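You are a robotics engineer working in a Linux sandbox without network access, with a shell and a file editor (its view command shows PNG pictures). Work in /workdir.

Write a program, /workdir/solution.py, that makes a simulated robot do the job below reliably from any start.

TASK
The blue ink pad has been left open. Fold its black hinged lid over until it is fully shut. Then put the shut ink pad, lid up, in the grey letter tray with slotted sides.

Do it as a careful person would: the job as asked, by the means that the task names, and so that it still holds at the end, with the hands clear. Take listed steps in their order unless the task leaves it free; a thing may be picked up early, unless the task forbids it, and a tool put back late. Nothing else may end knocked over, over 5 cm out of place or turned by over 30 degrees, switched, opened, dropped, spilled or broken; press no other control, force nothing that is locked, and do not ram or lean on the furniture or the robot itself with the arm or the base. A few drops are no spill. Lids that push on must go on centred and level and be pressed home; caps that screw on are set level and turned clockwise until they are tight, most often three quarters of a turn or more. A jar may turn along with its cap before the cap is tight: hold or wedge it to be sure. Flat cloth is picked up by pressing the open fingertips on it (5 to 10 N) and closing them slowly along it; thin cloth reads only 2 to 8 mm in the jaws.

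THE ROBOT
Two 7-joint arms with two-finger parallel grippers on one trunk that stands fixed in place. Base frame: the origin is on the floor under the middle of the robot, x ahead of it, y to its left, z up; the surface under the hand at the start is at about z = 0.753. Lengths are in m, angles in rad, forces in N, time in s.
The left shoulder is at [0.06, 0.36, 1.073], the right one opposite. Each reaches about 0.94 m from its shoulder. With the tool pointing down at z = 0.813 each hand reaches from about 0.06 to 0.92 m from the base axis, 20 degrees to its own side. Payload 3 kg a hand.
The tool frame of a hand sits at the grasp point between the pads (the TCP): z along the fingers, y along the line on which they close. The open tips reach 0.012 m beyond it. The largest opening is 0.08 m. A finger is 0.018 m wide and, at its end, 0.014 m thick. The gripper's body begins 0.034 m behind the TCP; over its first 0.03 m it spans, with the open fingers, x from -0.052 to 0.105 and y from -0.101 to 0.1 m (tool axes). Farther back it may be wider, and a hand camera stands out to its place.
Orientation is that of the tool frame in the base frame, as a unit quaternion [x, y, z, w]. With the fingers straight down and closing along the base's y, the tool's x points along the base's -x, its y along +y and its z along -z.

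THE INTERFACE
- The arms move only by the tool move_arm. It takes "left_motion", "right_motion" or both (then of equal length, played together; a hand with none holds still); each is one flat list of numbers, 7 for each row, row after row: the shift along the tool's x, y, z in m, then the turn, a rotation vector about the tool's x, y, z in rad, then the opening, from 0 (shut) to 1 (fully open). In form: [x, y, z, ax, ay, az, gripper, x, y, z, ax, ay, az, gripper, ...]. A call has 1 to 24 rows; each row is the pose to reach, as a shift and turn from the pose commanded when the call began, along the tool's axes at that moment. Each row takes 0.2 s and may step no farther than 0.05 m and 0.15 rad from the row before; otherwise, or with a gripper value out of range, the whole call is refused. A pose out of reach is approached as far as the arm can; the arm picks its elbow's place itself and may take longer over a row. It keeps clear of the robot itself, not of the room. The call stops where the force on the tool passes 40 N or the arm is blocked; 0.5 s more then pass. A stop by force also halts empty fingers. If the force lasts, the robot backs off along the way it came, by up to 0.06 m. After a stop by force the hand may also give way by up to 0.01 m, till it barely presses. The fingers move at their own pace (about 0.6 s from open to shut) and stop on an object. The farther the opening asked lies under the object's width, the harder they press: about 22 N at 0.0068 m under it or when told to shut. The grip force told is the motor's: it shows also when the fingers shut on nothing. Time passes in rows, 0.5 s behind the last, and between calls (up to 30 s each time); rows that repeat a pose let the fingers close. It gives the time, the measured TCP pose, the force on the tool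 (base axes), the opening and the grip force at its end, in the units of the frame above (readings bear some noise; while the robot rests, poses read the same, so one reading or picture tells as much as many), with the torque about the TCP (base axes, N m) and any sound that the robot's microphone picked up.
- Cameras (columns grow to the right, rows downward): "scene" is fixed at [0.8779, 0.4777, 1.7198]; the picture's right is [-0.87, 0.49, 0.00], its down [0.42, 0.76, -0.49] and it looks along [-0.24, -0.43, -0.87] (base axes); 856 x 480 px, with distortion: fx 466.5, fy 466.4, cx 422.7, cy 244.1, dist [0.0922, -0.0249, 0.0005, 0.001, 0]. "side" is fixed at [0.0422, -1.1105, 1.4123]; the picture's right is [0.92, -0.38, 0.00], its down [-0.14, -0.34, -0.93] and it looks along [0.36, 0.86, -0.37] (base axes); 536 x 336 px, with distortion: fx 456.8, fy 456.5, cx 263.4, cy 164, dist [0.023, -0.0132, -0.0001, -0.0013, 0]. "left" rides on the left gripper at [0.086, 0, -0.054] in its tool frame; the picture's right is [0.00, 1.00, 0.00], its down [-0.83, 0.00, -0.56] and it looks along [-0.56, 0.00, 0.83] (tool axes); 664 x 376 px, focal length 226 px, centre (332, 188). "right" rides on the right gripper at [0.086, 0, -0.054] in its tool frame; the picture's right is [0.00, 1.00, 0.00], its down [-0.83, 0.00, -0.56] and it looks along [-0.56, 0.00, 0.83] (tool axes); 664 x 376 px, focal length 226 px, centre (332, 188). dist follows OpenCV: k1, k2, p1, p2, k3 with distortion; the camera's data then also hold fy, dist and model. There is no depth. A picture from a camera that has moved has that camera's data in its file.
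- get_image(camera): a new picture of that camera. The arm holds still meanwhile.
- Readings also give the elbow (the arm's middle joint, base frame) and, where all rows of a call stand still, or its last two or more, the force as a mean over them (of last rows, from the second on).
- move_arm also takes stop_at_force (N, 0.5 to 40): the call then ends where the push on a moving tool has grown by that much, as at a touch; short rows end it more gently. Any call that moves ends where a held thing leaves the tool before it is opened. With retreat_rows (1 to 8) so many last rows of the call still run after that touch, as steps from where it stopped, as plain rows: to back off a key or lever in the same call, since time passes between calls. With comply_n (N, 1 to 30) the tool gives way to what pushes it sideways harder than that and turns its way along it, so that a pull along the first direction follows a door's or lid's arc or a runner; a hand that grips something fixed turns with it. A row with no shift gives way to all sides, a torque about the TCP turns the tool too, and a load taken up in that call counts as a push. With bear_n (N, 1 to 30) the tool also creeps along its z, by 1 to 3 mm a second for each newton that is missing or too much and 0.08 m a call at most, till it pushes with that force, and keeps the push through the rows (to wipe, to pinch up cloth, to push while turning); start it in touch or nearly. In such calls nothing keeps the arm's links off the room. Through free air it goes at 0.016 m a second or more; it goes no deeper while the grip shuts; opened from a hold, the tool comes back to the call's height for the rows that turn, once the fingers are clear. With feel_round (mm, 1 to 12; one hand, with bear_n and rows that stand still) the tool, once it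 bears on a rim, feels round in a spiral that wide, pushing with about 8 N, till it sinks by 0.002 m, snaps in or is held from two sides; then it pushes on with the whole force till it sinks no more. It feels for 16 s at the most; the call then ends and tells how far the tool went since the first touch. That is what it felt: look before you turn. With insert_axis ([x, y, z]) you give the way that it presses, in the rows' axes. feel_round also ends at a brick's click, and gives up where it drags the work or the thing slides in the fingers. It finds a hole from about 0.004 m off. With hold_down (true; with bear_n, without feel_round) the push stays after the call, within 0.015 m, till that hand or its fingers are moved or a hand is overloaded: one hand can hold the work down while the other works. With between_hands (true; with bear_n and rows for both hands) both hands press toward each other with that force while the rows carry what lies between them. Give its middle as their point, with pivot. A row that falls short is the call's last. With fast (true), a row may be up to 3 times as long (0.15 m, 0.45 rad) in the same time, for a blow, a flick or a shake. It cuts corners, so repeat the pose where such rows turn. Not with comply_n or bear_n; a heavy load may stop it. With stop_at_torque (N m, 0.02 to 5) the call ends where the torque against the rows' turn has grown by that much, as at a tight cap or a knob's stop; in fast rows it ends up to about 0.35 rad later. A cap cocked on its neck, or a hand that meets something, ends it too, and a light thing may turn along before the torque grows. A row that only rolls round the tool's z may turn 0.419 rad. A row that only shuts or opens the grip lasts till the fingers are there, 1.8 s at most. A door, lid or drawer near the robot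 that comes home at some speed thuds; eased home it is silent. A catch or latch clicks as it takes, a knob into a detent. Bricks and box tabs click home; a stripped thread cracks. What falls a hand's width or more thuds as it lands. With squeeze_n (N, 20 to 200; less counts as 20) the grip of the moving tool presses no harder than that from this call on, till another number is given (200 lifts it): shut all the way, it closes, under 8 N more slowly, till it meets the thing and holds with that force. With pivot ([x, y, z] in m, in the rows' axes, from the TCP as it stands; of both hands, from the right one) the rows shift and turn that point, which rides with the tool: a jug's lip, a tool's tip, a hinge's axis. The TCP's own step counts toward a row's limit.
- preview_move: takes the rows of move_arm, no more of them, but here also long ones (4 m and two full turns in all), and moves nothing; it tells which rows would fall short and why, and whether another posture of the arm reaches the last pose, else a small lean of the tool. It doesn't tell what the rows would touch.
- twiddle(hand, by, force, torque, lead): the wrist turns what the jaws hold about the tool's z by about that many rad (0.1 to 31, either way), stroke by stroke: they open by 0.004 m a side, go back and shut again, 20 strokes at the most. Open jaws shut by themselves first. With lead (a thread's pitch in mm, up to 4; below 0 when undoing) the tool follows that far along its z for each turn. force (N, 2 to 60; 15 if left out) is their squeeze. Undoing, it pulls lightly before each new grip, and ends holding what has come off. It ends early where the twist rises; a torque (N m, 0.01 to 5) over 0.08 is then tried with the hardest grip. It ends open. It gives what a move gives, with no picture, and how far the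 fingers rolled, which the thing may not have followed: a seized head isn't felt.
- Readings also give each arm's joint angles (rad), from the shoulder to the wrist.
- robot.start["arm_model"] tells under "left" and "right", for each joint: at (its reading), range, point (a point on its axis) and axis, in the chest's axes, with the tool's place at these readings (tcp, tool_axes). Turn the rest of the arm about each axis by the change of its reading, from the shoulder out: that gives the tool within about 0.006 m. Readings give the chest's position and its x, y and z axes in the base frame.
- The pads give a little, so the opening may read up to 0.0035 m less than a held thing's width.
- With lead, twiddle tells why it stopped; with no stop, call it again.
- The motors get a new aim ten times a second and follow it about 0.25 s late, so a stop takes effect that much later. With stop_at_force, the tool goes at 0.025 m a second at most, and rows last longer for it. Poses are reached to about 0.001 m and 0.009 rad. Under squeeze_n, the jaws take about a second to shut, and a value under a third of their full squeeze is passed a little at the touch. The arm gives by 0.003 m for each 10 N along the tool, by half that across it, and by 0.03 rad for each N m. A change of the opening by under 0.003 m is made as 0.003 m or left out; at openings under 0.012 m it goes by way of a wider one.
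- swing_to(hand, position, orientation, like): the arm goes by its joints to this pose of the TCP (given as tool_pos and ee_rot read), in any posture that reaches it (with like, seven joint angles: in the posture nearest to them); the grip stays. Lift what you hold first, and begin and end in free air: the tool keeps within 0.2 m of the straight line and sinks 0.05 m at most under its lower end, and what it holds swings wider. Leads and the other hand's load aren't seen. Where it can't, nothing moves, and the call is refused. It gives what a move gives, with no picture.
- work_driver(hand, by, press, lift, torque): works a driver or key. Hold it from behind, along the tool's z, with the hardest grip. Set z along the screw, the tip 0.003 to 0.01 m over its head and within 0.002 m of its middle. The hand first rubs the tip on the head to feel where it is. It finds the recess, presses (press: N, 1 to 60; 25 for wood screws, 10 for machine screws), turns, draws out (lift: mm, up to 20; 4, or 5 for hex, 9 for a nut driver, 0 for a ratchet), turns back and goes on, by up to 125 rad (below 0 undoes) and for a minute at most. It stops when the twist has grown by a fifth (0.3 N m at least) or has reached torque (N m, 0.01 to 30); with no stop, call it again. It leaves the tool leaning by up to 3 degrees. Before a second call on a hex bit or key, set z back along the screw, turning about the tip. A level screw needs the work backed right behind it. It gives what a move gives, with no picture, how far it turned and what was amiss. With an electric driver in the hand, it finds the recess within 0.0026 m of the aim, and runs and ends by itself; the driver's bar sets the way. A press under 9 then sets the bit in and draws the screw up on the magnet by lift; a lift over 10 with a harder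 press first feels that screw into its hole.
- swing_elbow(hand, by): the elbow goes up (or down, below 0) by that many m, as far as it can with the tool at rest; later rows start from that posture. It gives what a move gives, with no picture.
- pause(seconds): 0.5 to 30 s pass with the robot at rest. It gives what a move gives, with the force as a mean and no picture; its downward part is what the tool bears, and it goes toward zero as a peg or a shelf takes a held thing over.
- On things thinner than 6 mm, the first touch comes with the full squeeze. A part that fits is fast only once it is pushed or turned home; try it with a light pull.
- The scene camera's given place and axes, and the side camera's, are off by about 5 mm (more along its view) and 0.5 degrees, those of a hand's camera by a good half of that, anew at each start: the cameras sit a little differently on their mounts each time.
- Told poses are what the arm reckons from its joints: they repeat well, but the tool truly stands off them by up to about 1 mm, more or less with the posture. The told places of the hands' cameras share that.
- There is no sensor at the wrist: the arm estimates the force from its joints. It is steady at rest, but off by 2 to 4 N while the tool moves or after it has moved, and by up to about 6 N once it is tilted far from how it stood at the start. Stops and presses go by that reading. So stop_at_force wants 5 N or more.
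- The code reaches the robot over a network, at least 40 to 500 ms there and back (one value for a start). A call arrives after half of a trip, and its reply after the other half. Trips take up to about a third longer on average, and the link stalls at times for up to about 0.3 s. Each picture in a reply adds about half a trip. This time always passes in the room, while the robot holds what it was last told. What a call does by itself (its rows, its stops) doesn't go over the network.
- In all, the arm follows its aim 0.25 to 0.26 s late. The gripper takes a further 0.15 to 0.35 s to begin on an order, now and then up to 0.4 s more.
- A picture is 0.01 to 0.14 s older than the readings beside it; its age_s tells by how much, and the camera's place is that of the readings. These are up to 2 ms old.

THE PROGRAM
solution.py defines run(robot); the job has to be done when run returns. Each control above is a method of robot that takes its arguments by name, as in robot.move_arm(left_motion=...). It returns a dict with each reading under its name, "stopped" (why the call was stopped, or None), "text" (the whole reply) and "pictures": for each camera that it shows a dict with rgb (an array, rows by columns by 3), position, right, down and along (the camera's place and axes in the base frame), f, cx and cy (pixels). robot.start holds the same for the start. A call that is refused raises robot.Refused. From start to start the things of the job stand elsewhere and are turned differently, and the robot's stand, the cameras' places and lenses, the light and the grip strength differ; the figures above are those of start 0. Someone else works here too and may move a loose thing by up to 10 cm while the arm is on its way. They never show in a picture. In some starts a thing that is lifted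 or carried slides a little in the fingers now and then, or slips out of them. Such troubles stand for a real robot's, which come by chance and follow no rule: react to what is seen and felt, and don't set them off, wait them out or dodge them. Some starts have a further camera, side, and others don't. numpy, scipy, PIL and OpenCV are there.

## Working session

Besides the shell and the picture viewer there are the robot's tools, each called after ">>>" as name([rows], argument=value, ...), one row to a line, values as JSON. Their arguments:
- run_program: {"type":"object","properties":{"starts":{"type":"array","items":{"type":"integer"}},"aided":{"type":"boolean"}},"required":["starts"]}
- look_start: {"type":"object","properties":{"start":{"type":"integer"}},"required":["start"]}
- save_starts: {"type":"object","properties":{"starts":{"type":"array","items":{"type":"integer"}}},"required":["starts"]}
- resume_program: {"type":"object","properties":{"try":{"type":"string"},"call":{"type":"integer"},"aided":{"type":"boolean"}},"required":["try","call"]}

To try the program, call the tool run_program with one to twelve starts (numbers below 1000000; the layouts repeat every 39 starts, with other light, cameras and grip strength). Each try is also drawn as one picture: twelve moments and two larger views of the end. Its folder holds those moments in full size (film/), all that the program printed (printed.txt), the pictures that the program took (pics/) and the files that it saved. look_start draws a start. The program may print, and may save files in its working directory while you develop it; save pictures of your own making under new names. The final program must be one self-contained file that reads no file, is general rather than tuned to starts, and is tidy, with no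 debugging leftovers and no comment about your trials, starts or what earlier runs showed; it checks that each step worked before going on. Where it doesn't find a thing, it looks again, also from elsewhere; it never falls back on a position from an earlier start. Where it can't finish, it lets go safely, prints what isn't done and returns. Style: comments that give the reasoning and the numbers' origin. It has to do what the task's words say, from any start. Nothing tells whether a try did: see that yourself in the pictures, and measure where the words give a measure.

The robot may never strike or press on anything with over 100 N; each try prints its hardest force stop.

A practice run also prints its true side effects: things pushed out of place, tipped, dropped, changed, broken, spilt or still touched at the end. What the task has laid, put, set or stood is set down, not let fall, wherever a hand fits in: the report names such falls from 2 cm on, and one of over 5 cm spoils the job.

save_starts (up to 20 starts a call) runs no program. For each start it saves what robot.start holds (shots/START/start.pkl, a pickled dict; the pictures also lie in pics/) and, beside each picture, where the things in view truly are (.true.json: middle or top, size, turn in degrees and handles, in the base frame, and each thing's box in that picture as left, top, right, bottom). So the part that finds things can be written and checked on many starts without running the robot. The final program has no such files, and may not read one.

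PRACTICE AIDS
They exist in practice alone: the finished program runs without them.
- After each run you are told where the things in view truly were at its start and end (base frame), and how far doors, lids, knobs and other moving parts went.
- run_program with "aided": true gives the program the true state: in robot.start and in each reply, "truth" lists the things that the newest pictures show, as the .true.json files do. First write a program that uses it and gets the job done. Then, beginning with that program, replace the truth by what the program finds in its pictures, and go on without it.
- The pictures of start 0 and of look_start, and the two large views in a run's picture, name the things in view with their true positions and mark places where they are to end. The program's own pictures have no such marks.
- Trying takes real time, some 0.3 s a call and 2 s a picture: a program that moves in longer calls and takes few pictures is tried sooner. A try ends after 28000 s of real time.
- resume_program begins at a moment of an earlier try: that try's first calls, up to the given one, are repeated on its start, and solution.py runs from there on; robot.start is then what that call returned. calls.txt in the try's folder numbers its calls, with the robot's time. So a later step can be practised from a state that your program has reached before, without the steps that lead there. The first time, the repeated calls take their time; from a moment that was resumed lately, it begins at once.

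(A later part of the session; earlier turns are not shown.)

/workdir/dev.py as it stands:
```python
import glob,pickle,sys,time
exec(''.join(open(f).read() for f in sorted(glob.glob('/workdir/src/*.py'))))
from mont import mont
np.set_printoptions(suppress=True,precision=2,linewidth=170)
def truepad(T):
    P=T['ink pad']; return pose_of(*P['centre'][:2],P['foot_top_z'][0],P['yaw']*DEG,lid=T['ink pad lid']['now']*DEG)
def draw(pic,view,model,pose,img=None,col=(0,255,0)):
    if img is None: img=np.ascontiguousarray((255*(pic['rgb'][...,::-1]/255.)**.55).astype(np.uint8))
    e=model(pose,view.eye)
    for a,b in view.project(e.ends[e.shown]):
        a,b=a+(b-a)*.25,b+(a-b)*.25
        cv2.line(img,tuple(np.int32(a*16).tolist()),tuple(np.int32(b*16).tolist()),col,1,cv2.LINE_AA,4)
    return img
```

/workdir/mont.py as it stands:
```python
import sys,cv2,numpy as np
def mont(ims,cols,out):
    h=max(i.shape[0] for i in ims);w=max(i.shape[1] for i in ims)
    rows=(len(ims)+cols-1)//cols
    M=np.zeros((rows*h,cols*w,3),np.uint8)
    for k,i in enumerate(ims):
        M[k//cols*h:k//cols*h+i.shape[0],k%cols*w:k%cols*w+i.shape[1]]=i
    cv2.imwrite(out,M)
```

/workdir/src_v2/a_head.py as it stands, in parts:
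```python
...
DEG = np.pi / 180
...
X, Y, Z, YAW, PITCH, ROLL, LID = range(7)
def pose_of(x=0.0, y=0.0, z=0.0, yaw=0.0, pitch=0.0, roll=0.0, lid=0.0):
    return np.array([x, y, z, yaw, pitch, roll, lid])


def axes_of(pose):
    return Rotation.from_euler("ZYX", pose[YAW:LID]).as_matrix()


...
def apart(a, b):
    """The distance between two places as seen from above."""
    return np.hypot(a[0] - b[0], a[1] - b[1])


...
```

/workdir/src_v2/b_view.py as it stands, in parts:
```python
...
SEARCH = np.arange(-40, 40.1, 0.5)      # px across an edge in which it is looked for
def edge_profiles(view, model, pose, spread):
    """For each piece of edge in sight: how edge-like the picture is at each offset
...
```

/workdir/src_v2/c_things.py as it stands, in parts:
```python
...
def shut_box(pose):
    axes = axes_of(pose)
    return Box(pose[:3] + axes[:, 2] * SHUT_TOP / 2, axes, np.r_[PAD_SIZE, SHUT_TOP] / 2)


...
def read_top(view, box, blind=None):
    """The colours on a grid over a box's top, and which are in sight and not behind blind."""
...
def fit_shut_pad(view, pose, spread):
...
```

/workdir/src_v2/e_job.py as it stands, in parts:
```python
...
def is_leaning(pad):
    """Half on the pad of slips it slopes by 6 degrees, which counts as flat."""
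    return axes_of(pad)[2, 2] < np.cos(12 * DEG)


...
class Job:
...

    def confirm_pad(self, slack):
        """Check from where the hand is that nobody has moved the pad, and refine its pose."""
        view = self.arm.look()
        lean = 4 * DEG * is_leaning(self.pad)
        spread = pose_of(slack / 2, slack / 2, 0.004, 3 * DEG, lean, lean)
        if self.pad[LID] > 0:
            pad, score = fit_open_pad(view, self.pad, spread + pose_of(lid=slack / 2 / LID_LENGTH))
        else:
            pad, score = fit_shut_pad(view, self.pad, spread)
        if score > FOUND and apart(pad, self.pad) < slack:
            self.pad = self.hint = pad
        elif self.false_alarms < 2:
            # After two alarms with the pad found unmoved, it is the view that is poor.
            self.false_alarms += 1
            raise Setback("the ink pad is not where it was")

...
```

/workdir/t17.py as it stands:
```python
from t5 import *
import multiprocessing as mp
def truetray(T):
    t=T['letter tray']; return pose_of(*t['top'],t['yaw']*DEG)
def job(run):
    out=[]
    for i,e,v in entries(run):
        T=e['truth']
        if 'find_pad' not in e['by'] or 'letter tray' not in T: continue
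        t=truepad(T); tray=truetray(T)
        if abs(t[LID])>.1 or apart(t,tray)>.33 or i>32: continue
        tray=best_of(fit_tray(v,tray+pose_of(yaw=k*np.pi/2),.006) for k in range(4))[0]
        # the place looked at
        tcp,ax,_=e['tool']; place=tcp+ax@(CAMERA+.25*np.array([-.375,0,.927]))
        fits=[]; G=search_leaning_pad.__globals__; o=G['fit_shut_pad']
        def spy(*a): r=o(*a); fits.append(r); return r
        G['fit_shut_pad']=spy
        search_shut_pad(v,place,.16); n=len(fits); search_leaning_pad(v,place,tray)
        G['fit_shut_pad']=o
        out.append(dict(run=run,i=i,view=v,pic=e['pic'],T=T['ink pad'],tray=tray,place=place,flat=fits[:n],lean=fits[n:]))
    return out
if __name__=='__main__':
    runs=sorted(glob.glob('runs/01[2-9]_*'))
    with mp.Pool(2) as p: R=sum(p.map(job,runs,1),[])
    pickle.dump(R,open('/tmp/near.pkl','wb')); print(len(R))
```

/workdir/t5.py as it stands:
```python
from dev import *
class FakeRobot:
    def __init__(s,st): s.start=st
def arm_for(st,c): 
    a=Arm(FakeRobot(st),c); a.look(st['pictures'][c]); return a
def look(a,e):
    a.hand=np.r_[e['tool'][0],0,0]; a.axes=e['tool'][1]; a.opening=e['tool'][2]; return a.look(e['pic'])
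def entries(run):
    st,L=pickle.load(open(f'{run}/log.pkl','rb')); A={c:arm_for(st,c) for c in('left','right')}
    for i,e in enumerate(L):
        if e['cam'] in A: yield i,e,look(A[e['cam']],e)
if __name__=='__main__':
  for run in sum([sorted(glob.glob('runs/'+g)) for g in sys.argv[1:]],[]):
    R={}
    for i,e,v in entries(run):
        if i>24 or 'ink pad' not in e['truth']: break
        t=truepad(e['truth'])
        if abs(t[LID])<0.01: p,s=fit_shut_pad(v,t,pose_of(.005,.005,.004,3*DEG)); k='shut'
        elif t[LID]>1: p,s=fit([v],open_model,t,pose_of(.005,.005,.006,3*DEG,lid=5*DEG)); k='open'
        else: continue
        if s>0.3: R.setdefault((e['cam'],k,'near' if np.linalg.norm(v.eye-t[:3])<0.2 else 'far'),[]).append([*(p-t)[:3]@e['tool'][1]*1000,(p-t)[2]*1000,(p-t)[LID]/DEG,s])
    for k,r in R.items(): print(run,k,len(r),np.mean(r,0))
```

```bash
cd /workdir && sed -i "s/runs\/01\[2-9\]_\*/runs\/01[2346-9]_*/" t17.py && time OMP_NUM_THREADS=1 python3 t17.py
cat > t18.py <<'EOF'
from dev import *
R=pickle.load(open('/tmp/near.pkl','rb'))
def feats(v,p):
    c,clear=read_top(v,shut_box(p)); clear=ndimage.binary_erosion(clear,iterations=2)
    prof,_=edge_profiles(v,shut_model,p,pose_of(.001)); mid=len(SEARCH)//2
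    e=prof[:,mid-1:mid+2].max(1)
    return 'L%.2f sd%.2f bg%.2f gr%.2f clr%.2f n%d q%.2f'%(np.median(c[clear,0]),c[clear,0].std(),np.median(c[clear,1]),np.median(c[clear,2]),clear.mean(),len(e),np.percentile(e,20))
last=None
for r in R:
    c=np.array(r['T']['centre']); key=(r['run'],tuple(np.round(c[:2]/.01)))
    rows=[]
    for k in('flat','lean'):
        ok=[(s,p) for p,s in r[k] if apart(p,c)<.02 and abs(np.arccos(min(1,axes_of(p)[2,2]))/DEG-min(r['T']['tilt'],180-r['T']['tilt']))<12]
        bad=[(s,p) for p,s in r[k] if apart(p,c)>=.02 and s>.3]
        for nm,l in(('ok ',ok),('BAD',bad)):
            if l: s,p=max(l,key=lambda x:x[0]); rows.append('%s %s %.2f %s'%(nm,k,s,feats(r['view'],p))) if s>0 and (nm=='BAD' or (k=='lean')==(12<r['T']['tilt']<168)) else 0
    if key!=last or any('BAD' in x for x in rows) or not rows: print(r['run'][5:],r['i'],'T%d'%r['T']['tilt'],' | '.join(rows))
    last=key
EOF
python3 t18.py
```

```text
97
012_start14 9 T0 ok  flat 0.60 L-0.82 sd0.08 bg0.22 gr0.08 clr0.84 n16 q0.60
012_start3 12 T0 ok  flat 0.64 L-0.79 sd0.19 bg0.15 gr-0.01 clr0.84 n16 q0.61 | BAD flat 0.41 L-0.45 sd0.40 bg0.16 gr0.02 clr0.84 n16 q0.04 | BAD lean 0.35 L-0.54 sd0.48 bg0.06 gr-0.02 clr0.84 n14 q0.10
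012_start6 17 T0 ok  flat 0.63 L-0.75 sd0.07 bg0.10 gr-0.04 clr0.84 n16 q0.55 | BAD flat 0.31 L0.25 sd0.27 bg0.09 gr0.00 clr0.84 n16 q0.01
013_start0 7 T0 ok  flat 0.63 L-0.77 sd0.11 bg0.19 gr0.00 clr0.84 n16 q0.63 | BAD flat 0.32 L-0.50 sd0.42 bg0.21 gr0.06 clr0.84 n16 q0.03 | BAD lean 0.38 L-0.39 sd0.29 bg0.22 gr0.12 clr0.84 n16 q0.03
013_start10 19 T0 ok  flat 0.64 L-0.76 sd0.10 bg0.16 gr-0.03 clr0.84 n16 q0.58 | BAD flat 0.34 L-0.52 sd0.47 bg0.17 gr0.00 clr0.84 n16 q0.05 | BAD lean 0.42 L0.34 sd0.42 bg0.23 gr0.15 clr0.84 n14 q0.06
013_start11 7 T0 ok  flat 0.67 L-0.74 sd0.09 bg0.16 gr0.02 clr0.84 n16 q0.61 | BAD flat 0.33 L-0.63 sd0.46 bg0.18 gr0.08 clr0.84 n16 q0.11 | BAD lean 0.40 L-0.02 sd0.46 bg0.23 gr0.19 clr0.84 n15 q0.07
013_start12 7 T0 ok  flat 0.66 L-0.66 sd0.08 bg0.19 gr-0.02 clr0.84 n16 q0.64 | BAD flat 0.32 L0.14 sd0.43 bg0.18 gr0.02 clr0.84 n16 q0.07 | BAD lean 0.38 L-0.52 sd0.09 bg0.04 gr-0.05 clr0.84 n16 q0.03
013_start13 22 T0 ok  flat 0.61 L-0.72 sd0.07 bg0.16 gr0.03 clr0.84 n16 q0.52 | BAD flat 0.31 L0.25 sd0.29 bg0.16 gr0.08 clr0.84 n16 q0.03
013_start15 17 T0 ok  flat 0.63 L-0.78 sd0.09 bg0.17 gr0.04 clr0.84 n16 q0.61 | BAD lean 0.31 L-0.73 sd0.17 bg0.17 gr0.05 clr0.84 n16 q0.10
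013_start16 11 T0 ok  flat 0.64 L-0.69 sd0.20 bg0.22 gr0.04 clr0.84 n16 q0.58 | BAD flat 0.33 L-0.85 sd0.15 bg0.21 gr0.03 clr0.84 n16 q0.01 | BAD lean 0.38 L-0.56 sd0.16 bg0.12 gr0.05 clr0.84 n16 q0.07
013_start16 13 T0 ok  flat 0.56 L-0.41 sd0.28 bg0.23 gr0.05 clr0.84 n16 q0.47 | BAD flat 0.32 L-0.40 sd0.33 bg0.21 gr0.03 clr0.84 n16 q0.04 | BAD lean 0.40 L-0.04 sd0.54 bg0.14 gr0.03 clr0.84 n15 q0.10
013_start16 15 T0 ok  flat 0.59 L-0.40 sd0.28 bg0.23 gr0.05 clr0.84 n16 q0.47 | BAD flat 0.35 L-0.67 sd0.20 bg0.21 gr0.03 clr0.84 n16 q0.05 | BAD lean 0.39 L-0.61 sd0.22 bg0.21 gr0.04 clr0.84 n16 q0.05
013_start16 17 T0 ok  flat 0.58 L-0.41 sd0.28 bg0.23 gr0.05 clr0.84 n16 q0.45 | BAD flat 0.35 L-0.68 sd0.19 bg0.21 gr0.03 clr0.84 n16 q0.04 | BAD lean 0.37 L-0.59 sd0.14 bg0.21 gr0.04 clr0.84 n16 q0.04
013_start16 19 T0 ok  flat 0.56 L-0.41 sd0.28 bg0.23 gr0.05 clr0.84 n16 q0.43 | BAD flat 0.38 L-0.70 sd0.21 bg0.21 gr0.03 clr0.84 n16 q0.14 | BAD lean 0.40 L-0.05 sd0.55 bg0.14 gr0.03 clr0.84 n15 q0.05
013_start16 21 T0 ok  flat 0.53 L-0.41 sd0.28 bg0.23 gr0.05 clr0.84 n16 q0.33 | BAD flat 0.36 L-0.69 sd0.21 bg0.21 gr0.03 clr0.84 n16 q0.06 | BAD lean 0.41 L-0.04 sd0.55 bg0.14 gr0.03 clr0.84 n15 q0.26
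013_start16 23 T0 ok  flat 0.56 L-0.41 sd0.28 bg0.23 gr0.05 clr0.84 n16 q0.49 | BAD flat 0.34 L-1.05 sd0.60 bg0.06 gr-0.04 clr0.84 n16 q0.13 | BAD lean 0.37 L-0.60 sd0.14 bg0.22 gr0.04 clr0.84 n16 q0.04
013_start16 25 T0 ok  flat 0.54 L-0.41 sd0.28 bg0.23 gr0.05 clr0.84 n16 q0.42 | BAD flat 0.31 L-0.50 sd0.31 bg0.21 gr0.04 clr0.84 n16 q0.05 | BAD lean 0.37 L-0.04 sd0.53 bg0.14 gr0.04 clr0.84 n15 q0.10
013_start16 27 T0 ok  flat 0.58 L-0.42 sd0.28 bg0.23 gr0.05 clr0.84 n16 q0.49 | BAD flat 0.35 L-0.42 sd0.33 bg0.21 gr0.03 clr0.84 n16 q0.07 | BAD lean 0.33 L-1.04 sd0.39 bg0.02 gr-0.04 clr0.84 n16 q0.19
013_start16 29 T0 ok  flat 0.56 L-0.42 sd0.28 bg0.23 gr0.05 clr0.84 n16 q0.43 | BAD flat 0.36 L-0.69 sd0.20 bg0.21 gr0.03 clr0.84 n16 q0.05 | BAD lean 0.37 L-1.05 sd0.38 bg0.00 gr-0.05 clr0.84 n16 q0.22
013_start16 31 T0 ok  flat 0.58 L-0.41 sd0.28 bg0.23 gr0.05 clr0.84 n16 q0.50 | BAD flat 0.35 L-0.68 sd0.21 bg0.21 gr0.03 clr0.84 n16 q0.05 | BAD lean 0.41 L-0.09 sd0.53 bg0.14 gr0.03 clr0.84 n15 q0.27
013_start2 7 T0 ok  flat 0.66 L-0.76 sd0.08 bg0.16 gr0.00 clr0.84 n16 q0.64 | BAD flat 0.31 L-0.57 sd0.44 bg0.17 gr0.04 clr0.84 n16 q0.02 | BAD lean 0.35 L-0.65 sd0.07 bg-0.01 gr-0.02 clr0.84 n16 q0.02
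013_start4 14 T0 ok  flat 0.68 L-0.67 sd0.07 bg0.21 gr0.07 clr0.84 n16 q0.65 | BAD flat 0.31 L0.13 sd0.44 bg0.20 gr0.10 clr0.84 n16 q0.03 | BAD lean 0.46 L-0.06 sd0.09 bg0.01 gr-0.02 clr0.84 n15 q0.05
013_start7 7 T0 ok  flat 0.65 L-0.80 sd0.15 bg0.18 gr0.05 clr0.84 n16 q0.62 | BAD flat 0.31 L-0.32 sd0.42 bg0.18 gr0.08 clr0.84 n16 q0.11 | BAD lean 0.42 L0.21 sd0.44 bg0.23 gr0.20 clr0.84 n14 q0.06
013_start8 7 T0 ok  flat 0.67 L-0.85 sd0.13 bg0.18 gr0.04 clr0.84 n16 q0.66 | BAD flat 0.31 L-0.10 sd0.46 bg0.18 gr0.08 clr0.84 n16 q0.08 | BAD lean 0.40 L0.57 sd0.50 bg0.25 gr0.21 clr0.84 n14 q0.11
013_start9 9 T0 ok  flat 0.56 L-0.88 sd0.11 bg0.14 gr0.05 clr0.84 n16 q0.45 | BAD flat 0.37 L-0.78 sd0.23 bg0.15 gr0.05 clr0.84 n16 q0.05 | BAD lean 0.51 L0.56 sd0.14 bg0.24 gr0.24 clr0.84 n16 q0.25
013_start9 11 T0 ok  flat 0.69 L-0.81 sd0.07 bg0.12 gr0.03 clr0.84 n16 q0.64 | BAD lean 0.51 L0.61 sd0.43 bg0.24 gr0.25 clr0.72 n4 q0.63
013_start9 13 T0 ok  flat 0.68 L-0.84 sd0.07 bg0.13 gr0.04 clr0.84 n16 q0.65 | BAD lean 0.42 L-0.82 sd0.08 bg0.15 gr0.05 clr0.84 n16 q0.14
013_start9 15 T0 ok  flat 0.66 L-0.92 sd0.07 bg0.14 gr0.04 clr0.84 n16 q0.62 | BAD lean 0.43 L0.61 sd0.18 bg0.24 gr0.25 clr0.84 n16 q0.23
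013_start9 17 T0 ok  flat 0.66 L-0.92 sd0.07 bg0.14 gr0.04 clr0.84 n16 q0.62 | BAD lean 0.41 L-0.91 sd0.08 bg0.15 gr0.05 clr0.84 n16 q0.06
013_start9 19 T0 ok  flat 0.68 L-0.93 sd0.07 bg0.14 gr0.04 clr0.84 n16 q0.64 | BAD lean 0.32 L-0.92 sd0.22 bg0.15 gr0.05 clr0.84 n16 q0.07
013_start9 21 T0 ok  flat 0.70 L-0.94 sd0.07 bg0.14 gr0.04 clr0.84 n16 q0.67 | BAD lean 0.44 L-0.93 sd0.07 bg0.15 gr0.05 clr0.84 n16 q0.10
013_start9 23 T0 ok  flat 0.69 L-1.01 sd0.07 bg0.14 gr0.04 clr0.84 n16 q0.65 | BAD lean 0.42 L-1.01 sd0.07 bg0.15 gr0.05 clr0.84 n16 q0.13
013_start9 25 T0 ok  flat 0.70 L-1.01 sd0.07 bg0.14 gr0.04 clr0.84 n16 q0.65 | BAD lean 0.40 L-1.00 sd0.07 bg0.15 gr0.05 clr0.84 n16 q0.09
013_start9 27 T0 ok  flat 0.68 L-1.03 sd0.08 bg0.15 gr0.05 clr0.84 n16 q0.65 | BAD lean 0.44 L-1.05 sd0.07 bg0.15 gr0.05 clr0.84 n16 q0.13
013_start9 29 T0 ok  flat 0.69 L-1.04 sd0.10 bg0.15 gr0.05 clr0.84 n16 q0.63 | BAD lean 0.41 L-1.04 sd0.08 bg0.16 gr0.05 clr0.84 n16 q0.06
014_start17 5 T0 BAD lean 0.61 L-0.78 sd0.16 bg0.21 gr0.05 clr0.78 n12 q0.48
014_start17 6 T0 BAD lean 0.57 L-0.76 sd0.15 bg0.20 gr0.05 clr0.75 n11 q0.49
014_start17 8 T0 ok  flat 0.65 L-1.03 sd0.10 bg0.20 gr0.04 clr0.84 n16 q0.60 | BAD flat 0.34 L-0.61 sd0.25 bg0.05 gr-0.01 clr0.84 n16 q0.17 | BAD lean 0.41 L-1.01 sd0.09 bg0.20 gr0.04 clr0.84 n16 q0.13
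014_start17 10 T7 BAD lean 0.36 L-1.23 sd0.40 bg0.22 gr0.05 clr0.83 n13 q0.09
014_start17 11 T7 BAD lean 0.37 L-1.20 sd0.41 bg0.21 gr0.05 clr0.83 n13 q0.11
014_start17 13 T7 
014_start17 14 T7 ok  flat 0.73 L-1.15 sd0.09 bg0.19 gr0.04 clr0.84 n16 q0.70 | BAD flat 0.34 L-1.17 sd0.37 bg0.18 gr0.03 clr0.84 n16 q0.09
014_start17 17 T0 ok  flat 0.69 L-0.87 sd0.13 bg0.17 gr0.03 clr0.84 n16 q0.66 | BAD flat 0.44 L-0.82 sd0.33 bg0.18 gr0.04 clr0.84 n16 q0.09 | BAD lean 0.41 L-0.86 sd0.09 bg0.18 gr0.03 clr0.84 n16 q0.10
014_start18 14 T0 BAD lean 0.42 L-0.33 sd0.38 bg0.17 gr0.04 clr0.84 n12 q0.06
014_start18 15 T0 BAD lean 0.44 L-0.44 sd0.22 bg0.18 gr0.04 clr0.84 n13 q0.25
014_start18 17 T0 ok  flat 0.68 L-0.68 sd0.12 bg0.18 gr0.04 clr0.84 n16 q0.64 | BAD flat 0.47 L-0.69 sd0.22 bg0.18 gr0.03 clr0.84 n16 q0.10 | BAD lean 0.37 L-0.68 sd0.10 bg0.18 gr0.04 clr0.84 n16 q0.14
014_start18 19 T39 ok  lean 0.46 L-1.07 sd0.16 bg0.01 gr-0.04 clr0.84 n16 q0.52
014_start18 22 T39 BAD flat 0.30 L0.23 sd0.37 bg0.11 gr0.02 clr0.84 n16 q0.04 | ok  lean 0.62 L-0.82 sd0.07 bg0.13 gr-0.00 clr0.84 n16 q0.59 | BAD lean 0.39 L-0.87 sd0.06 bg0.12 gr0.01 clr0.84 n16 q0.07
014_start18 25 T0 ok  flat 0.66 L-0.67 sd0.09 bg0.15 gr0.01 clr0.84 n16 q0.63 | BAD flat 0.37 L-0.54 sd0.61 bg0.12 gr0.01 clr0.84 n16 q0.04 | BAD lean 0.31 L0.66 sd0.55 bg0.26 gr0.22 clr0.84 n12 q0.27
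014_start18 28 T0 ok  flat 0.67 L-0.68 sd0.09 bg0.15 gr0.01 clr0.84 n16 q0.64 | BAD flat 0.37 L-0.48 sd0.61 bg0.12 gr0.01 clr0.84 n16 q0.06 | BAD lean 0.31 L0.64 sd0.58 bg0.26 gr0.23 clr0.84 n12 q0.27
014_start19 12 T0 ok  flat 0.57 L-0.64 sd0.12 bg0.21 gr0.06 clr0.84 n16 q0.41 | BAD lean 0.33 L-0.57 sd0.12 bg0.21 gr0.07 clr0.84 n16 q0.06
014_start19 14 T44 BAD flat 0.51 L-0.85 sd0.28 bg0.09 gr-0.04 clr0.84 n16 q0.54 | ok  lean 0.71 L-0.82 sd0.11 bg0.09 gr-0.05 clr0.84 n16 q0.70 | BAD lean 0.39 L-0.84 sd0.30 bg0.09 gr-0.04 clr0.84 n16 q0.04
014_start19 17 T0 ok  flat 0.66 L-0.61 sd0.10 bg0.19 gr0.05 clr0.84 n16 q0.64 | BAD flat 0.32 L-0.42 sd0.49 bg0.19 gr0.06 clr0.84 n16 q0.05 | BAD lean 0.45 L-0.65 sd0.39 bg0.04 gr-0.00 clr0.84 n14 q0.22
014_start19 19 T0 ok  flat 0.65 L-0.56 sd0.13 bg0.19 gr0.05 clr0.84 n16 q0.61 | BAD flat 0.33 L-0.34 sd0.38 bg0.19 gr0.06 clr0.84 n16 q0.03 | BAD lean 0.43 L-0.66 sd0.39 bg0.04 gr-0.00 clr0.84 n13 q0.17
014_start19 22 T0 ok  flat 0.66 L-0.61 sd0.13 bg0.20 gr0.05 clr0.84 n16 q0.64 | BAD flat 0.38 L-0.36 sd0.38 bg0.19 gr0.06 clr0.84 n16 q0.06 | BAD lean 0.48 L-0.72 sd0.38 bg0.03 gr-0.00 clr0.84 n13 q0.33
014_start20 7 T0 ok  flat 0.48 L-0.33 sd0.19 bg0.18 gr0.03 clr0.84 n16 q0.40
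014_start20 10 T0 ok  flat 0.63 L-0.66 sd0.13 bg0.18 gr0.02 clr0.84 n16 q0.60 | BAD flat 0.32 L-0.48 sd0.44 bg0.18 gr0.03 clr0.84 n16 q0.02
014_start21 7 T0 ok  flat 0.60 L-0.67 sd0.30 bg0.19 gr0.02 clr0.84 n16 q0.55 | BAD flat 0.34 L-0.71 sd0.51 bg0.17 gr0.02 clr0.84 n16 q0.11 | BAD lean 0.41 L-0.74 sd0.17 bg0.18 gr0.01 clr0.84 n16 q0.07
014_start21 8 T0 ok  flat 0.63 L-0.81 sd0.12 bg0.19 gr0.01 clr0.84 n16 q0.55
014_start21 9 T0 ok  flat 0.64 L-0.62 sd0.19 bg0.21 gr0.02 clr0.84 n16 q0.55 | BAD flat 0.37 L-0.67 sd0.41 bg0.20 gr0.03 clr0.84 n16 q0.02 | BAD lean 0.44 L-0.75 sd0.10 bg0.21 gr0.02 clr0.84 n16 q0.09
014_start21 10 T0 ok  flat 0.60 L-0.79 sd0.12 bg0.19 gr0.01 clr0.84 n16 q0.46 | BAD flat 0.31 L-0.76 sd0.56 bg0.17 gr0.01 clr0.84 n16 q0.01 | BAD lean 0.32 L0.58 sd0.37 bg0.28 gr0.22 clr0.82 n12 q0.11
014_start21 11 T0 ok  flat 0.63 L-0.58 sd0.17 bg0.19 gr0.02 clr0.84 n16 q0.55 | BAD flat 0.35 L-0.63 sd0.37 bg0.19 gr0.03 clr0.84 n16 q0.07 | BAD lean 0.46 L-0.69 sd0.11 bg0.19 gr0.02 clr0.84 n16 q0.08
014_start21 12 T0 ok  flat 0.63 L-0.78 sd0.10 bg0.19 gr0.01 clr0.84 n16 q0.56 | BAD flat 0.30 L-0.73 sd0.39 bg0.18 gr0.02 clr0.84 n16 q0.01 | BAD lean 0.31 L-0.80 sd0.24 bg0.18 gr0.01 clr0.84 n16 q0.02
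014_start22 11 T39 ok  lean 0.52 L-0.89 sd0.03 bg0.13 gr-0.06 clr0.68 n13 q0.41 | BAD lean 0.61 L0.72 sd0.07 bg0.27 gr0.20 clr0.56 n8 q0.63
014_start22 12 T39 ok  lean 0.51 L-0.90 sd0.03 bg0.14 gr-0.06 clr0.68 n13 q0.35 | BAD lean 0.46 L0.72 sd0.07 bg0.27 gr0.21 clr0.55 n8 q0.63
014_start22 14 T39 BAD lean 0.40 L0.30 sd0.03 bg0.12 gr-0.02 clr0.84 n16 q0.06
016_start1 7 T5 ok  flat 0.67 L-0.55 sd0.21 bg0.24 gr0.05 clr0.84 n16 q0.61 | BAD flat 0.40 L-0.50 sd0.22 bg0.24 gr0.05 clr0.84 n16 q0.04
016_start1 11 T5 ok  flat 0.64 L-0.33 sd0.21 bg0.24 gr0.06 clr0.84 n16 q0.62 | BAD flat 0.38 L-0.12 sd0.24 bg0.24 gr0.06 clr0.84 n16 q0.03
016_start1 22 T0 ok  flat 0.59 L-0.88 sd0.07 bg0.17 gr0.00 clr0.84 n16 q0.42
016_start23 5 T0 ok  flat 0.57 L-0.44 sd0.20 bg0.26 gr0.07 clr0.84 n16 q0.51
016_start23 7 T0 ok  flat 0.59 L-0.81 sd0.07 bg0.26 gr0.06 clr0.84 n16 q0.51 | BAD flat 0.40 L-0.33 sd0.46 bg0.25 gr0.21 clr0.65 n12 q0.77 | BAD lean 0.63 L-0.00 sd0.52 bg0.29 gr0.24 clr0.76 n11 q0.72
016_start23 10 T0 ok  flat 0.52 L-0.75 sd0.12 bg0.26 gr0.06 clr0.84 n16 q0.51 | BAD flat 0.30 L0.00 sd0.32 bg0.12 gr-0.01 clr0.84 n16 q0.02
016_start23 12 T0 ok  flat 0.53 L-0.76 sd0.09 bg0.26 gr0.06 clr0.84 n16 q0.51 | BAD flat 0.31 L-0.05 sd0.27 bg0.09 gr-0.02 clr0.84 n16 q0.04 | BAD lean 0.49 L0.45 sd0.58 bg0.30 gr0.25 clr0.58 n11 q0.44
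016_start24 5 T0 ok  flat 0.63 L-0.85 sd0.26 bg0.25 gr0.10 clr0.84 n16 q0.56 | BAD flat 0.39 L-0.80 sd0.37 bg0.23 gr0.09 clr0.84 n16 q0.12 | BAD lean 0.39 L-0.67 sd0.46 bg0.11 gr0.05 clr0.84 n16 q0.10
016_start24 7 T7 ok  flat 0.68 L-1.21 sd0.23 bg0.27 gr0.10 clr0.84 n16 q0.65 | BAD flat 0.45 L-0.66 sd0.45 bg0.11 gr0.05 clr0.84 n16 q0.07 | BAD lean 0.34 L-1.02 sd0.13 bg0.26 gr0.12 clr0.84 n16 q0.12
016_start24 10 T0 ok  flat 0.64 L-0.85 sd0.13 bg0.20 gr0.07 clr0.84 n16 q0.61 | BAD flat 0.31 L-0.53 sd0.48 bg0.19 gr0.10 clr0.84 n16 q0.04 | BAD lean 0.37 L-0.35 sd0.09 bg-0.05 gr-0.04 clr0.84 n13 q0.31
016_start25 19 T90 BAD flat 0.35 L-0.79 sd0.41 bg0.15 gr0.13 clr0.84 n16 q0.01 | ok  lean 0.38 L-0.23 sd0.18 bg0.22 gr0.18 clr0.84 n13 q0.19 | BAD lean 0.35 L0.54 sd0.60 bg0.25 gr0.24 clr0.84 n16 q0.01
016_start26 5 T180 ok  flat 0.62 L-0.53 sd0.09 bg0.17 gr0.10 clr0.84 n16 q0.60 | BAD flat 0.52 L-0.84 sd0.19 bg0.07 gr0.08 clr0.84 n16 q0.26
016_start26 7 T180 ok  flat 0.50 L-0.43 sd0.13 bg0.18 gr0.11 clr0.84 n16 q0.45 | BAD lean 0.33 L-0.17 sd0.07 bg-0.04 gr0.02 clr0.84 n6 q0.05
016_start26 10 T180 ok  flat 0.37 L-0.51 sd0.15 bg0.19 gr0.13 clr0.84 n16 q0.11 | BAD lean 0.42 L-0.58 sd0.10 bg0.05 gr0.12 clr0.84 n15 q0.04
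016_start26 12 T180 ok  flat 0.57 L-0.77 sd0.11 bg0.19 gr0.13 clr0.84 n16 q0.49 | BAD flat 0.36 L-0.74 sd0.50 bg0.19 gr0.13 clr0.84 n16 q0.01 | BAD lean 0.34 L-0.80 sd0.11 bg0.20 gr0.14 clr0.84 n16 q0.00
016_start26 15 T180 ok  flat 0.61 L-0.25 sd0.11 bg0.19 gr0.11 clr0.84 n16 q0.55 | BAD flat 0.31 L-0.51 sd0.38 bg0.10 gr0.10 clr0.84 n16 q0.03 | BAD lean 0.37 L0.56 sd0.26 bg0.06 gr0.04 clr0.84 n13 q0.09
016_start26 17 T180 ok  flat 0.63 L-0.72 sd0.16 bg0.17 gr0.11 clr0.84 n16 q0.55 | BAD flat 0.39 L-0.48 sd0.43 bg0.16 gr0.10 clr0.84 n16 q0.07 | BAD lean 0.38 L-0.20 sd0.40 bg0.03 gr0.04 clr0.84 n13 q0.25
016_start26 20 T180 ok  flat 0.62 L-0.29 sd0.13 bg0.21 gr0.12 clr0.84 n16 q0.58 | BAD flat 0.33 L-0.55 sd0.42 bg0.11 gr0.11 clr0.84 n16 q0.13 | BAD lean 0.31 L0.59 sd0.14 bg0.29 gr0.32 clr0.83 n13 q0.12
016_start26 22 T180 ok  flat 0.62 L-0.44 sd0.14 bg0.17 gr0.10 clr0.84 n16 q0.62 | BAD flat 0.33 L-0.40 sd0.44 bg0.15 gr0.09 clr0.84 n16 q0.04 | BAD lean 0.30 L-0.25 sd0.17 bg-0.02 gr0.02 clr0.84 n13 q0.15
016_start26 25 T180 ok  flat 0.62 L-0.29 sd0.13 bg0.20 gr0.12 clr0.84 n16 q0.57 | BAD flat 0.34 L-0.53 sd0.41 bg0.11 gr0.10 clr0.84 n16 q0.12 | BAD lean 0.36 L-0.49 sd0.25 bg0.09 gr0.09 clr0.84 n16 q0.07
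016_start26 27 T180 ok  flat 0.63 L-0.44 sd0.14 bg0.17 gr0.10 clr0.84 n16 q0.61 | BAD flat 0.31 L-0.40 sd0.46 bg0.15 gr0.09 clr0.84 n16 q0.01 | BAD lean 0.33 L-0.26 sd0.18 bg-0.02 gr0.02 clr0.84 n12 q0.21
016_start26 30 T180 ok  flat 0.62 L-0.30 sd0.13 bg0.20 gr0.12 clr0.84 n16 q0.60 | BAD flat 0.30 L-0.56 sd0.40 bg0.10 gr0.10 clr0.84 n16 q0.00 | BAD lean 0.39 L-0.50 sd0.12 bg0.09 gr0.09 clr0.84 n16 q0.01
016_start26 32 T180 ok  flat 0.63 L-0.44 sd0.14 bg0.17 gr0.10 clr0.84 n16 q0.61 | BAD flat 0.32 L-0.40 sd0.46 bg0.15 gr0.09 clr0.84 n16 q0.01 | BAD lean 0.30 L-0.44 sd0.57 bg0.09 gr0.10 clr0.81 n13 q0.05
016_start27 19 T0 ok  flat 0.54 L-0.94 sd0.08 bg0.23 gr0.09 clr0.84 n16 q0.39 | BAD flat 0.53 L-0.86 sd0.22 bg0.10 gr0.06 clr0.84 n16 q0.23 | BAD lean 0.38 L-0.96 sd0.22 bg0.23 gr0.10 clr0.84 n16 q0.16
016_start27 21 T0 ok  flat 0.37 L-0.35 sd0.16 bg0.22 gr0.09 clr0.84 n16 q0.19 | BAD lean 0.34 L0.62 sd0.13 bg0.08 gr0.03 clr0.84 n6 q0.05
016_start27 22 T0 ok  flat 0.43 L-0.39 sd0.13 bg0.23 gr0.09 clr0.84 n16 q0.28 | BAD lean 0.36 L-0.24 sd0.39 bg0.21 gr0.10 clr0.84 n16 q0.08
016_start27 25 T0 ok  flat 0.39 L-0.15 sd0.14 bg0.23 gr0.10 clr0.84 n16 q0.30 | BAD flat 0.44 L-0.45 sd0.74 bg0.17 gr0.09 clr0.83 n14 q0.15 | BAD lean 0.46 L-0.09 sd0.59 bg0.17 gr0.09 clr0.84 n15 q0.45
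016_start27 26 T0 ok  flat 0.54 L-0.60 sd0.06 bg0.23 gr0.08 clr0.84 n16 q0.44 | BAD flat 0.35 L0.03 sd0.12 bg0.19 gr0.11 clr0.84 n16 q0.08
016_start27 29 T0 ok  flat 0.56 L-0.84 sd0.09 bg0.20 gr0.09 clr0.84 n16 q0.52 | BAD flat 0.40 L0.14 sd0.10 bg0.17 gr0.10 clr0.84 n16 q0.09 | BAD lean 0.32 L0.24 sd0.18 bg-0.02 gr-0.04 clr0.79 n12 q0.18
real	1m43.956s
user	3m8.494s
sys	0m7.024s
```

```bash
cd /workdir && cat > t19.py <<'EOF'
from t5 import *
import multiprocessing as mp
def feats(v,p):
    c,clear=read_top(v,shut_box(p)); clear=ndimage.binary_erosion(clear,iterations=2)
    prof,_=edge_profiles(v,shut_model,p,pose_of(.001)); e=prof[:,abs(SEARCH)<=.5].max(1)
    return [np.median(c[clear,0]),c[clear,0].std(),np.median(c[clear,1]+c[clear,2]),np.median(c[clear,2]),len(e),np.percentile(e,20)]
def job(run):
    out=[]
    for i,e,v in entries(run):
        T=e['truth']; t=truepad(T)
        if not('look_at' in e['by'] and 'find_pad' in e['by'] or 'confirm_pad' in e['by']) or i>24 or abs(t[LID])>.02 or T['ink pad']['tilt']>8: continue
        p,s=fit_shut_pad(v,t,pose_of(.005,.005,.006,4*DEG))
        if s>0: out.append((run,i,'confirm_pad' in e['by'],[s,*feats(v,p)]))
    return out
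if __name__=='__main__':
    with mp.Pool(2) as p: R=sum(p.map(job,sorted(glob.glob('runs/01[12346-9]_*')),1),[])
    for h in(0,1):
        a=np.array([r[3] for r in R if r[2]==h]); print('hover' if h else 'far',len(a),' s L sd cool gr n q'); print(np.percentile(a,[0,2,10,50,90,98,100],0))
    for r in R:
        if r[3][2]>.33 or r[3][-1]<.2: print(r[0][5:],r[1],r[2],np.array(r[3]))
EOF
OMP_NUM_THREADS=1 python3 t19.py
```

```text
far 149  s L sd cool gr n q
[[ 0.4  -1.9   0.06  0.05 -0.04  7.    0.07]
 [ 0.43 -1.15  0.07  0.13 -0.01 12.96  0.31]
 [ 0.5  -0.88  0.08  0.17  0.01 16.    0.4 ]
 [ 0.59 -0.41  0.19  0.24  0.05 16.    0.53]
 [ 0.67  0.05  0.43  0.33  0.09 16.    0.64]
 [ 0.69  0.32  0.66  0.49  0.19 16.    0.66]
 [ 0.73  0.64  0.94  0.5   0.19 16.    0.7 ]]
hover 106  s L sd cool gr n q
[[ 0.45 -2.4   0.05  0.01 -0.05  9.    0.29]
 [ 0.46 -2.22  0.06  0.09 -0.02 10.1   0.32]
 [ 0.54 -2.11  0.25  0.14  0.01 11.    0.41]
 [ 0.61 -0.9   0.56  0.25  0.05 16.    0.56]
 [ 0.68 -0.44  0.83  0.35  0.11 16.    0.62]
 [ 0.71 -0.15  1.    0.36  0.13 16.    0.66]
 [ 0.75  0.08  1.05  0.39  0.14 16.    0.74]]
011_start1 17 True [ 0.61 -1.18  0.58  0.34  0.06 16.    0.54]
011_start1 19 True [ 0.59 -1.21  0.62  0.34  0.06 16.    0.46]
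011_start14 6 True [ 0.62 -0.58  0.62  0.36  0.11 16.    0.56]
011_start14 8 True [ 0.63 -0.64  0.55  0.36  0.11 16.    0.58]
011_start14 10 True [ 0.62 -0.64  0.57  0.35  0.1  16.    0.55]
011_start14 12 True [ 0.64 -0.65  0.56  0.35  0.1  16.    0.58]
011_start14 14 True [ 0.64 -0.63  0.57  0.36  0.11 16.    0.58]
011_start14 16 True [ 0.62 -0.65  0.57  0.35  0.1  16.    0.57]
011_start14 18 True [ 0.65 -0.64  0.56  0.35  0.1  16.    0.6 ]
011_start14 20 True [ 0.63 -0.65  0.56  0.36  0.11 16.    0.59]
011_start14 22 True [ 0.63 -0.64  0.56  0.35  0.1  16.    0.55]
011_start14 24 True [ 0.64 -0.63  0.56  0.35  0.1  16.    0.58]
011_start5 5 False [ 0.61 -0.31  0.72  0.34  0.1  16.    0.52]
011_start5 6 True [ 0.63 -0.63  0.78  0.31  0.08 16.    0.56]
012_start1 9 True [ 0.62 -1.17  0.61  0.34  0.06 16.    0.56]
012_start14 6 True [ 0.61 -0.6   0.61  0.36  0.11 16.    0.53]
012_start3 9 True [ 0.6  -0.79  0.74  0.21  0.02 16.    0.59]
012_start6 7 True [ 0.56 -0.4   0.84  0.22  0.05 16.    0.54]
012_start6 10 True [ 0.61 -0.6   0.67  0.1  -0.02 16.    0.56]
012_start6 12 True [ 0.67 -0.65  0.56  0.11 -0.02 11.    0.63]
012_start6 14 True [ 0.67 -0.63  0.52  0.1  -0.02 11.    0.62]
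013_start0 3 False [ 0.64 -0.66  0.57  0.31  0.05 16.    0.53]
013_start0 4 True [ 0.55 -1.72  0.52  0.08 -0.   16.    0.5 ]
013_start10 3 False [ 0.47 -1.47  0.94  0.21  0.02 16.    0.26]
013_start10 4 True [ 0.56 -0.54  0.52  0.21  0.   16.    0.46]
013_start10 16 True [ 0.59 -0.57  0.51  0.22  0.01 16.    0.51]
013_start11 4 True [ 0.68 -0.75  0.61  0.21  0.01 16.    0.6 ]
013_start12 4 True [ 0.65 -0.85  0.51  0.14 -0.05 16.    0.57]
013_start13 6 True [ 0.67 -0.58  0.36  0.32  0.08 16.    0.61]
013_start13 8 False [ 0.55  0.1   0.33  0.32  0.08 16.    0.45]
013_start13 9 True [ 0.6   0.08  0.47  0.26  0.05 16.    0.57]
013_start13 16 True [ 0.67 -0.51  0.51  0.31  0.07 16.    0.61]
013_start13 18 False [ 0.52  0.08  0.33  0.32  0.07 16.    0.41]
013_start13 19 True [ 0.63 -0.76  0.48  0.27  0.06 16.    0.58]
013_start15 10 False [ 0.42  0.47  0.43  0.05  0.01 16.    0.34]
013_start15 14 True [ 0.65 -0.74  0.33  0.29  0.08 16.    0.49]
013_start16 4 True [ 0.54 -0.49  0.82  0.19  0.01 16.    0.52]
013_start2 3 False [ 0.58 -0.44  0.62  0.26  0.04 16.    0.5 ]
013_start2 4 True [ 0.66 -1.75  0.61  0.14  0.   16.    0.57]
013_start4 4 True [ 0.55 -0.07  0.5   0.28  0.05 16.    0.53]
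013_start4 7 False [ 0.44  0.49  0.34  0.16  0.03 16.    0.47]
013_start4 11 True [ 0.55 -0.15  0.5   0.27  0.05 16.    0.52]
013_start7 4 True [ 0.58 -1.65  0.82  0.26  0.08 11.    0.53]
013_start8 3 False [ 0.65 -0.28  0.43  0.28  0.06 16.    0.56]
013_start8 4 True [ 0.6  -0.85  0.61  0.33  0.07 16.    0.57]
013_start9 3 False [ 0.57 -0.2   0.53  0.26  0.07 16.    0.49]
013_start9 4 True [ 0.7  -0.59  0.63  0.26  0.07 16.    0.63]
013_start9 7 True [ 0.69 -0.59  0.67  0.25  0.07 16.    0.63]
013_start9 10 True [ 0.56 -2.17  0.5   0.14  0.03 16.    0.42]
013_start9 12 True [ 0.55 -2.22  0.52  0.13  0.03 16.    0.45]
013_start9 14 True [ 0.61 -2.21  0.52  0.1   0.02 16.    0.63]
013_start9 16 True [ 0.59 -2.17  0.52  0.17  0.04 16.    0.51]
013_start9 18 True [ 0.55 -2.19  0.53  0.17  0.03 16.    0.41]
013_start9 20 True [ 0.6  -2.15  0.52  0.18  0.03 16.    0.48]
013_start9 22 True [ 0.57 -2.12  0.52  0.18  0.03 16.    0.53]
013_start9 24 True [ 0.58 -2.08  0.52  0.18  0.04 16.    0.5 ]
014_start17 4 True [ 0.69 -0.29  0.48  0.24  0.03 16.    0.63]
014_start17 5 False [ 0.49 -0.76  0.24  0.26  0.05 12.    0.07]
014_start17 9 True [ 0.63 -2.1   0.64  0.15  0.03 16.    0.59]
014_start17 10 False [ 0.53 -1.08  0.65  0.25  0.03  7.    0.52]
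014_start17 15 True [ 0.51 -0.89  0.43  0.19  0.02 11.    0.42]
014_start18 13 True [ 0.63 -0.45  0.8   0.22  0.04 16.    0.6 ]
014_start18 18 True [ 0.58 -2.13  0.86  0.15  0.02 16.    0.52]
014_start19 6 False [ 0.55 -0.09  0.62  0.31  0.08 16.    0.47]
014_start19 7 True [ 0.59 -1.94  1.01  0.24  0.07 16.    0.43]
014_start19 9 True [ 0.45 -1.94  1.05  0.23  0.07 16.    0.33]
014_start19 11 True [ 0.57 -1.94  1.03  0.24  0.07 16.    0.44]
014_start19 13 True [ 0.5  -2.02  0.79  0.2   0.05 16.    0.29]
014_start19 18 True [ 0.6  -1.07  0.78  0.23  0.05 16.    0.51]
014_start19 20 True [ 0.59 -2.37  0.79  0.19  0.04 11.    0.54]
014_start20 3 False [ 0.55 -0.05  0.41  0.22  0.03 16.    0.5 ]
014_start20 4 True [ 0.59 -0.72  0.62  0.2   0.01 16.    0.55]
014_start20 5 False [ 0.56 -0.37  0.81  0.22  0.03 16.    0.5 ]
014_start20 6 True [ 0.63 -1.59  0.92  0.13  0.01 16.    0.61]
014_start20 8 True [ 0.56 -2.4   0.74  0.07  0.01 11.    0.39]
014_start21 4 True [ 0.62 -0.62  0.83  0.22  0.03 16.    0.6 ]
014_start21 6 True [ 0.61 -0.76  0.89  0.22  0.03 16.    0.61]
014_start22 3 False [ 0.53 -0.05  0.4   0.24  0.02 16.    0.4 ]
014_start22 6 False [ 0.47  0.04  0.35  0.24  0.02 16.    0.31]
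014_start22 9 False [ 0.47  0.04  0.36  0.24  0.02 16.    0.3 ]
014_start22 10 True [ 0.55 -0.6   0.78  0.22  0.01 16.    0.44]
016_start1 4 True [ 0.63 -1.17  0.61  0.34  0.06 16.    0.6 ]
016_start1 10 True [ 0.45 -1.12  0.4   0.01 -0.02 16.    0.4 ]
016_start1 14 True [ 0.61 -1.06  0.89  0.12  0.02 11.    0.62]
016_start1 15 False [ 0.66 -0.64  0.36  0.24  0.04 16.    0.56]
016_start1 16 True [ 0.7  -1.42  0.44  0.34  0.06 16.    0.61]
016_start1 17 False [ 0.65 -1.06  0.47  0.24  0.03 16.    0.56]
016_start1 18 True [ 0.71 -1.49  0.46  0.35  0.06 16.    0.63]
016_start1 19 False [ 0.65 -1.04  0.49  0.24  0.02 16.    0.58]
016_start1 20 True [ 0.7  -1.48  0.46  0.35  0.06 16.    0.62]
016_start23 4 True [ 0.56 -1.83  0.82  0.18  0.04 16.    0.42]
016_start23 6 True [ 0.58 -2.18  0.85  0.26  0.05 16.    0.54]
016_start23 8 True [ 0.46 -1.33  0.6   0.35  0.07 16.    0.31]
016_start24 6 True [ 0.63 -2.08  0.71  0.28  0.08 16.    0.57]
016_start24 8 True [ 0.6  -1.58  0.45  0.32  0.08 16.    0.61]
016_start25 5 False [ 0.65 -1.9   0.54  0.31  0.15 16.    0.58]
016_start25 7 False [ 0.57  0.    0.37  0.48  0.19 16.    0.52]
016_start25 9 False [ 0.56 -0.01  0.37  0.47  0.19 16.    0.5 ]
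016_start25 11 False [ 0.59 -0.01  0.34  0.49  0.19 16.    0.56]
016_start25 12 True [ 0.59 -1.9   0.45  0.28  0.11 11.    0.47]
016_start25 13 False [ 0.57 -0.81  0.59  0.49  0.19 16.    0.59]
016_start25 14 True [ 0.56 -1.92  0.47  0.27  0.11 11.    0.48]
016_start25 15 False [ 0.61 -0.73  0.56  0.5   0.19 16.    0.41]
016_start25 16 True [ 0.61 -1.96  0.78  0.33  0.14 11.    0.54]
016_start25 17 False [ 0.65 -0.68  0.43  0.49  0.19 16.    0.63]
016_start25 18 True [ 0.6  -1.94  0.75  0.28  0.13 11.    0.54]
016_start26 4 True [ 0.57 -1.58  0.96  0.33  0.14 16.    0.47]
016_start27 6 True [ 0.62 -0.37  0.72  0.28  0.07 16.    0.52]
016_start27 10 True [ 0.66 -0.36  0.72  0.28  0.07 11.    0.59]
016_start27 14 True [ 0.65 -0.34  0.83  0.28  0.07 16.    0.6 ]
016_start27 16 True [ 0.6  -0.84  0.55  0.37  0.11 16.    0.52]
016_start27 17 False [ 0.48  0.01  0.34  0.33  0.1  16.    0.34]
016_start27 18 True [ 0.48 -0.87  0.64  0.39  0.12 16.    0.37]
016_start27 20 True [ 0.49 -0.17  0.96  0.25  0.08 16.    0.32]
016_start27 24 True [ 0.5  -1.84  0.83  0.25  0.08 16.    0.33]
```

```bash
cd /workdir && cat > t18.py <<'EOF'
from dev import *
R=pickle.load(open('/tmp/near.pkl','rb'))
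ims=[]
for r in R:
    c=np.array(r['T']['centre']); v=r['view']; tray=r['tray']
    for k in('flat','lean'):
      seen=[]
      for p,s in sorted(r[k],key=lambda x:-x[1]):
        if s<.3 or any(apart(p,q)<.02 for q in seen): continue
        seen.append(p)
        prof,_=edge_profiles(v,shut_model,p,pose_of(.001)); e=prof[:,abs(SEARCH)<=.5].max(1); q=np.percentile(e,20)
        s2=s*np.sqrt(min(1,q/e.mean()/.85))
        ok=apart(p,c)<.02
        if k=='lean' and not is_leaning(p): continue
        b=shut_box(p); K=b.middle+np.array(list(product((-1,1),repeat=3)))*b.half@b.axes.T; L=(K-tray[:3])@axes_of(tray)
        if (not ok and s2>.33) or (ok and (s2<.42 and k=='flat' or r['T']['tilt'] in range(20,100))):
            print(r['run'][5:],r['i'],'T%d'%r['T']['tilt'],'ok ' if ok else 'BAD',k,'%.2f>%.2f'%(s,s2),'n',len(e),'low %.0f'%(1000*L[:,2].min()),'x %.0f..%.0f'%(1000*L[:,0].min(),1000*L[:,0].max()),'d%.0f'%(1000*apart(p,r['place'])))
            if not ok and s2>.45: ims.append(draw(r['pic'],v,shut_model,p))
print(len(ims))
ims=[cv2.resize(i,(498,282)) for i in ims[:9]]
while len(ims)%3: ims.append(ims[0]*0)
cv2.imwrite('v/a.png',np.vstack([np.hstack(ims[i:i+3]) for i in range(0,len(ims),3)]))
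EOF
python3 t18.py
```

```text
013_start16 21 T0 BAD lean 0.41>0.33 n 15 low 62 x 110..172 d62
013_start16 31 T0 BAD lean 0.41>0.34 n 15 low 48 x 105..167 d64
013_start9 9 T0 BAD lean 0.51>0.39 n 16 low -30 x 164..238 d178
013_start9 9 T0 BAD lean 0.33>0.33 n 12 low 66 x 89..143 d90
013_start9 11 T0 BAD lean 0.51>0.51 n 4 low 74 x 104..150 d77
013_start9 11 T0 BAD lean 0.48>0.37 n 16 low -22 x 161..228 d146
013_start9 27 T0 BAD lean 0.41>0.38 n 16 low -85 x 130..184 d122
014_start17 5 T0 BAD lean 0.61>0.58 n 12 low -1 x 117..232 d185
014_start18 15 T0 BAD lean 0.44>0.35 n 13 low 4 x 110..231 d176
014_start18 19 T39 ok  lean 0.46>0.45 n 16 low 3 x 32..129 d93
014_start18 20 T39 ok  lean 0.48>0.48 n 16 low 3 x 31..129 d93
014_start18 22 T39 ok  flat 0.32>0.13 n 16 low 2 x 26..149 d20
014_start18 22 T39 ok  lean 0.62>0.62 n 16 low -8 x 33..124 d11
014_start19 14 T44 BAD flat 0.51>0.51 n 16 low -14 x 141..215 d157
014_start19 14 T44 ok  lean 0.71>0.71 n 16 low -0 x 118..209 d133
014_start19 14 T44 ok  lean 0.39>0.28 n 16 low -62 x 149..226 d155
014_start19 17 T0 BAD lean 0.45>0.34 n 14 low 3 x 86..126 d120
014_start19 22 T0 BAD lean 0.48>0.43 n 13 low -2 x 85..127 d124
014_start22 11 T39 BAD lean 0.61>0.61 n 8 low 18 x 103..207 d167
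014_start22 11 T39 ok  lean 0.52>0.50 n 13 low -3 x 39..136 d125
014_start22 12 T39 ok  lean 0.51>0.45 n 13 low -3 x 38..136 d123
014_start22 12 T39 BAD lean 0.46>0.46 n 8 low 18 x 102..207 d166
016_start23 7 T0 BAD flat 0.40>0.40 n 12 low -2 x -216..-142 d132
016_start23 7 T0 BAD lean 0.63>0.63 n 11 low -7 x -218..-127 d110
016_start23 12 T0 BAD lean 0.49>0.46 n 11 low 16 x -207..-111 d114
016_start25 19 T90 ok  lean 0.38>0.29 n 13 low 65 x 124..163 d53
016_start26 5 T180 BAD flat 0.52>0.40 n 16 low -9 x 18..128 d147
016_start26 10 T180 ok  flat 0.37>0.21 n 16 low 4 x 9..119 d21
016_start26 10 T180 BAD lean 0.35>0.34 n 12 low 28 x 94..195 d106
016_start27 19 T0 BAD flat 0.53>0.37 n 16 low -5 x 16..127 d148
016_start27 21 T0 ok  flat 0.37>0.28 n 16 low 4 x -1..119 d20
016_start27 22 T0 ok  flat 0.43>0.37 n 16 low 4 x -0..119 d1
016_start27 23 T0 ok  flat 0.44>0.34 n 16 low 5 x -0..119 d1
016_start27 25 T0 ok  flat 0.39>0.35 n 16 low 8 x -116..3 d65
016_start27 25 T0 BAD lean 0.46>0.45 n 15 low 4 x -118..-82 d95
016_start27 25 T0 BAD lean 0.43>0.42 n 16 low -60 x -185..-122 d134
7
```

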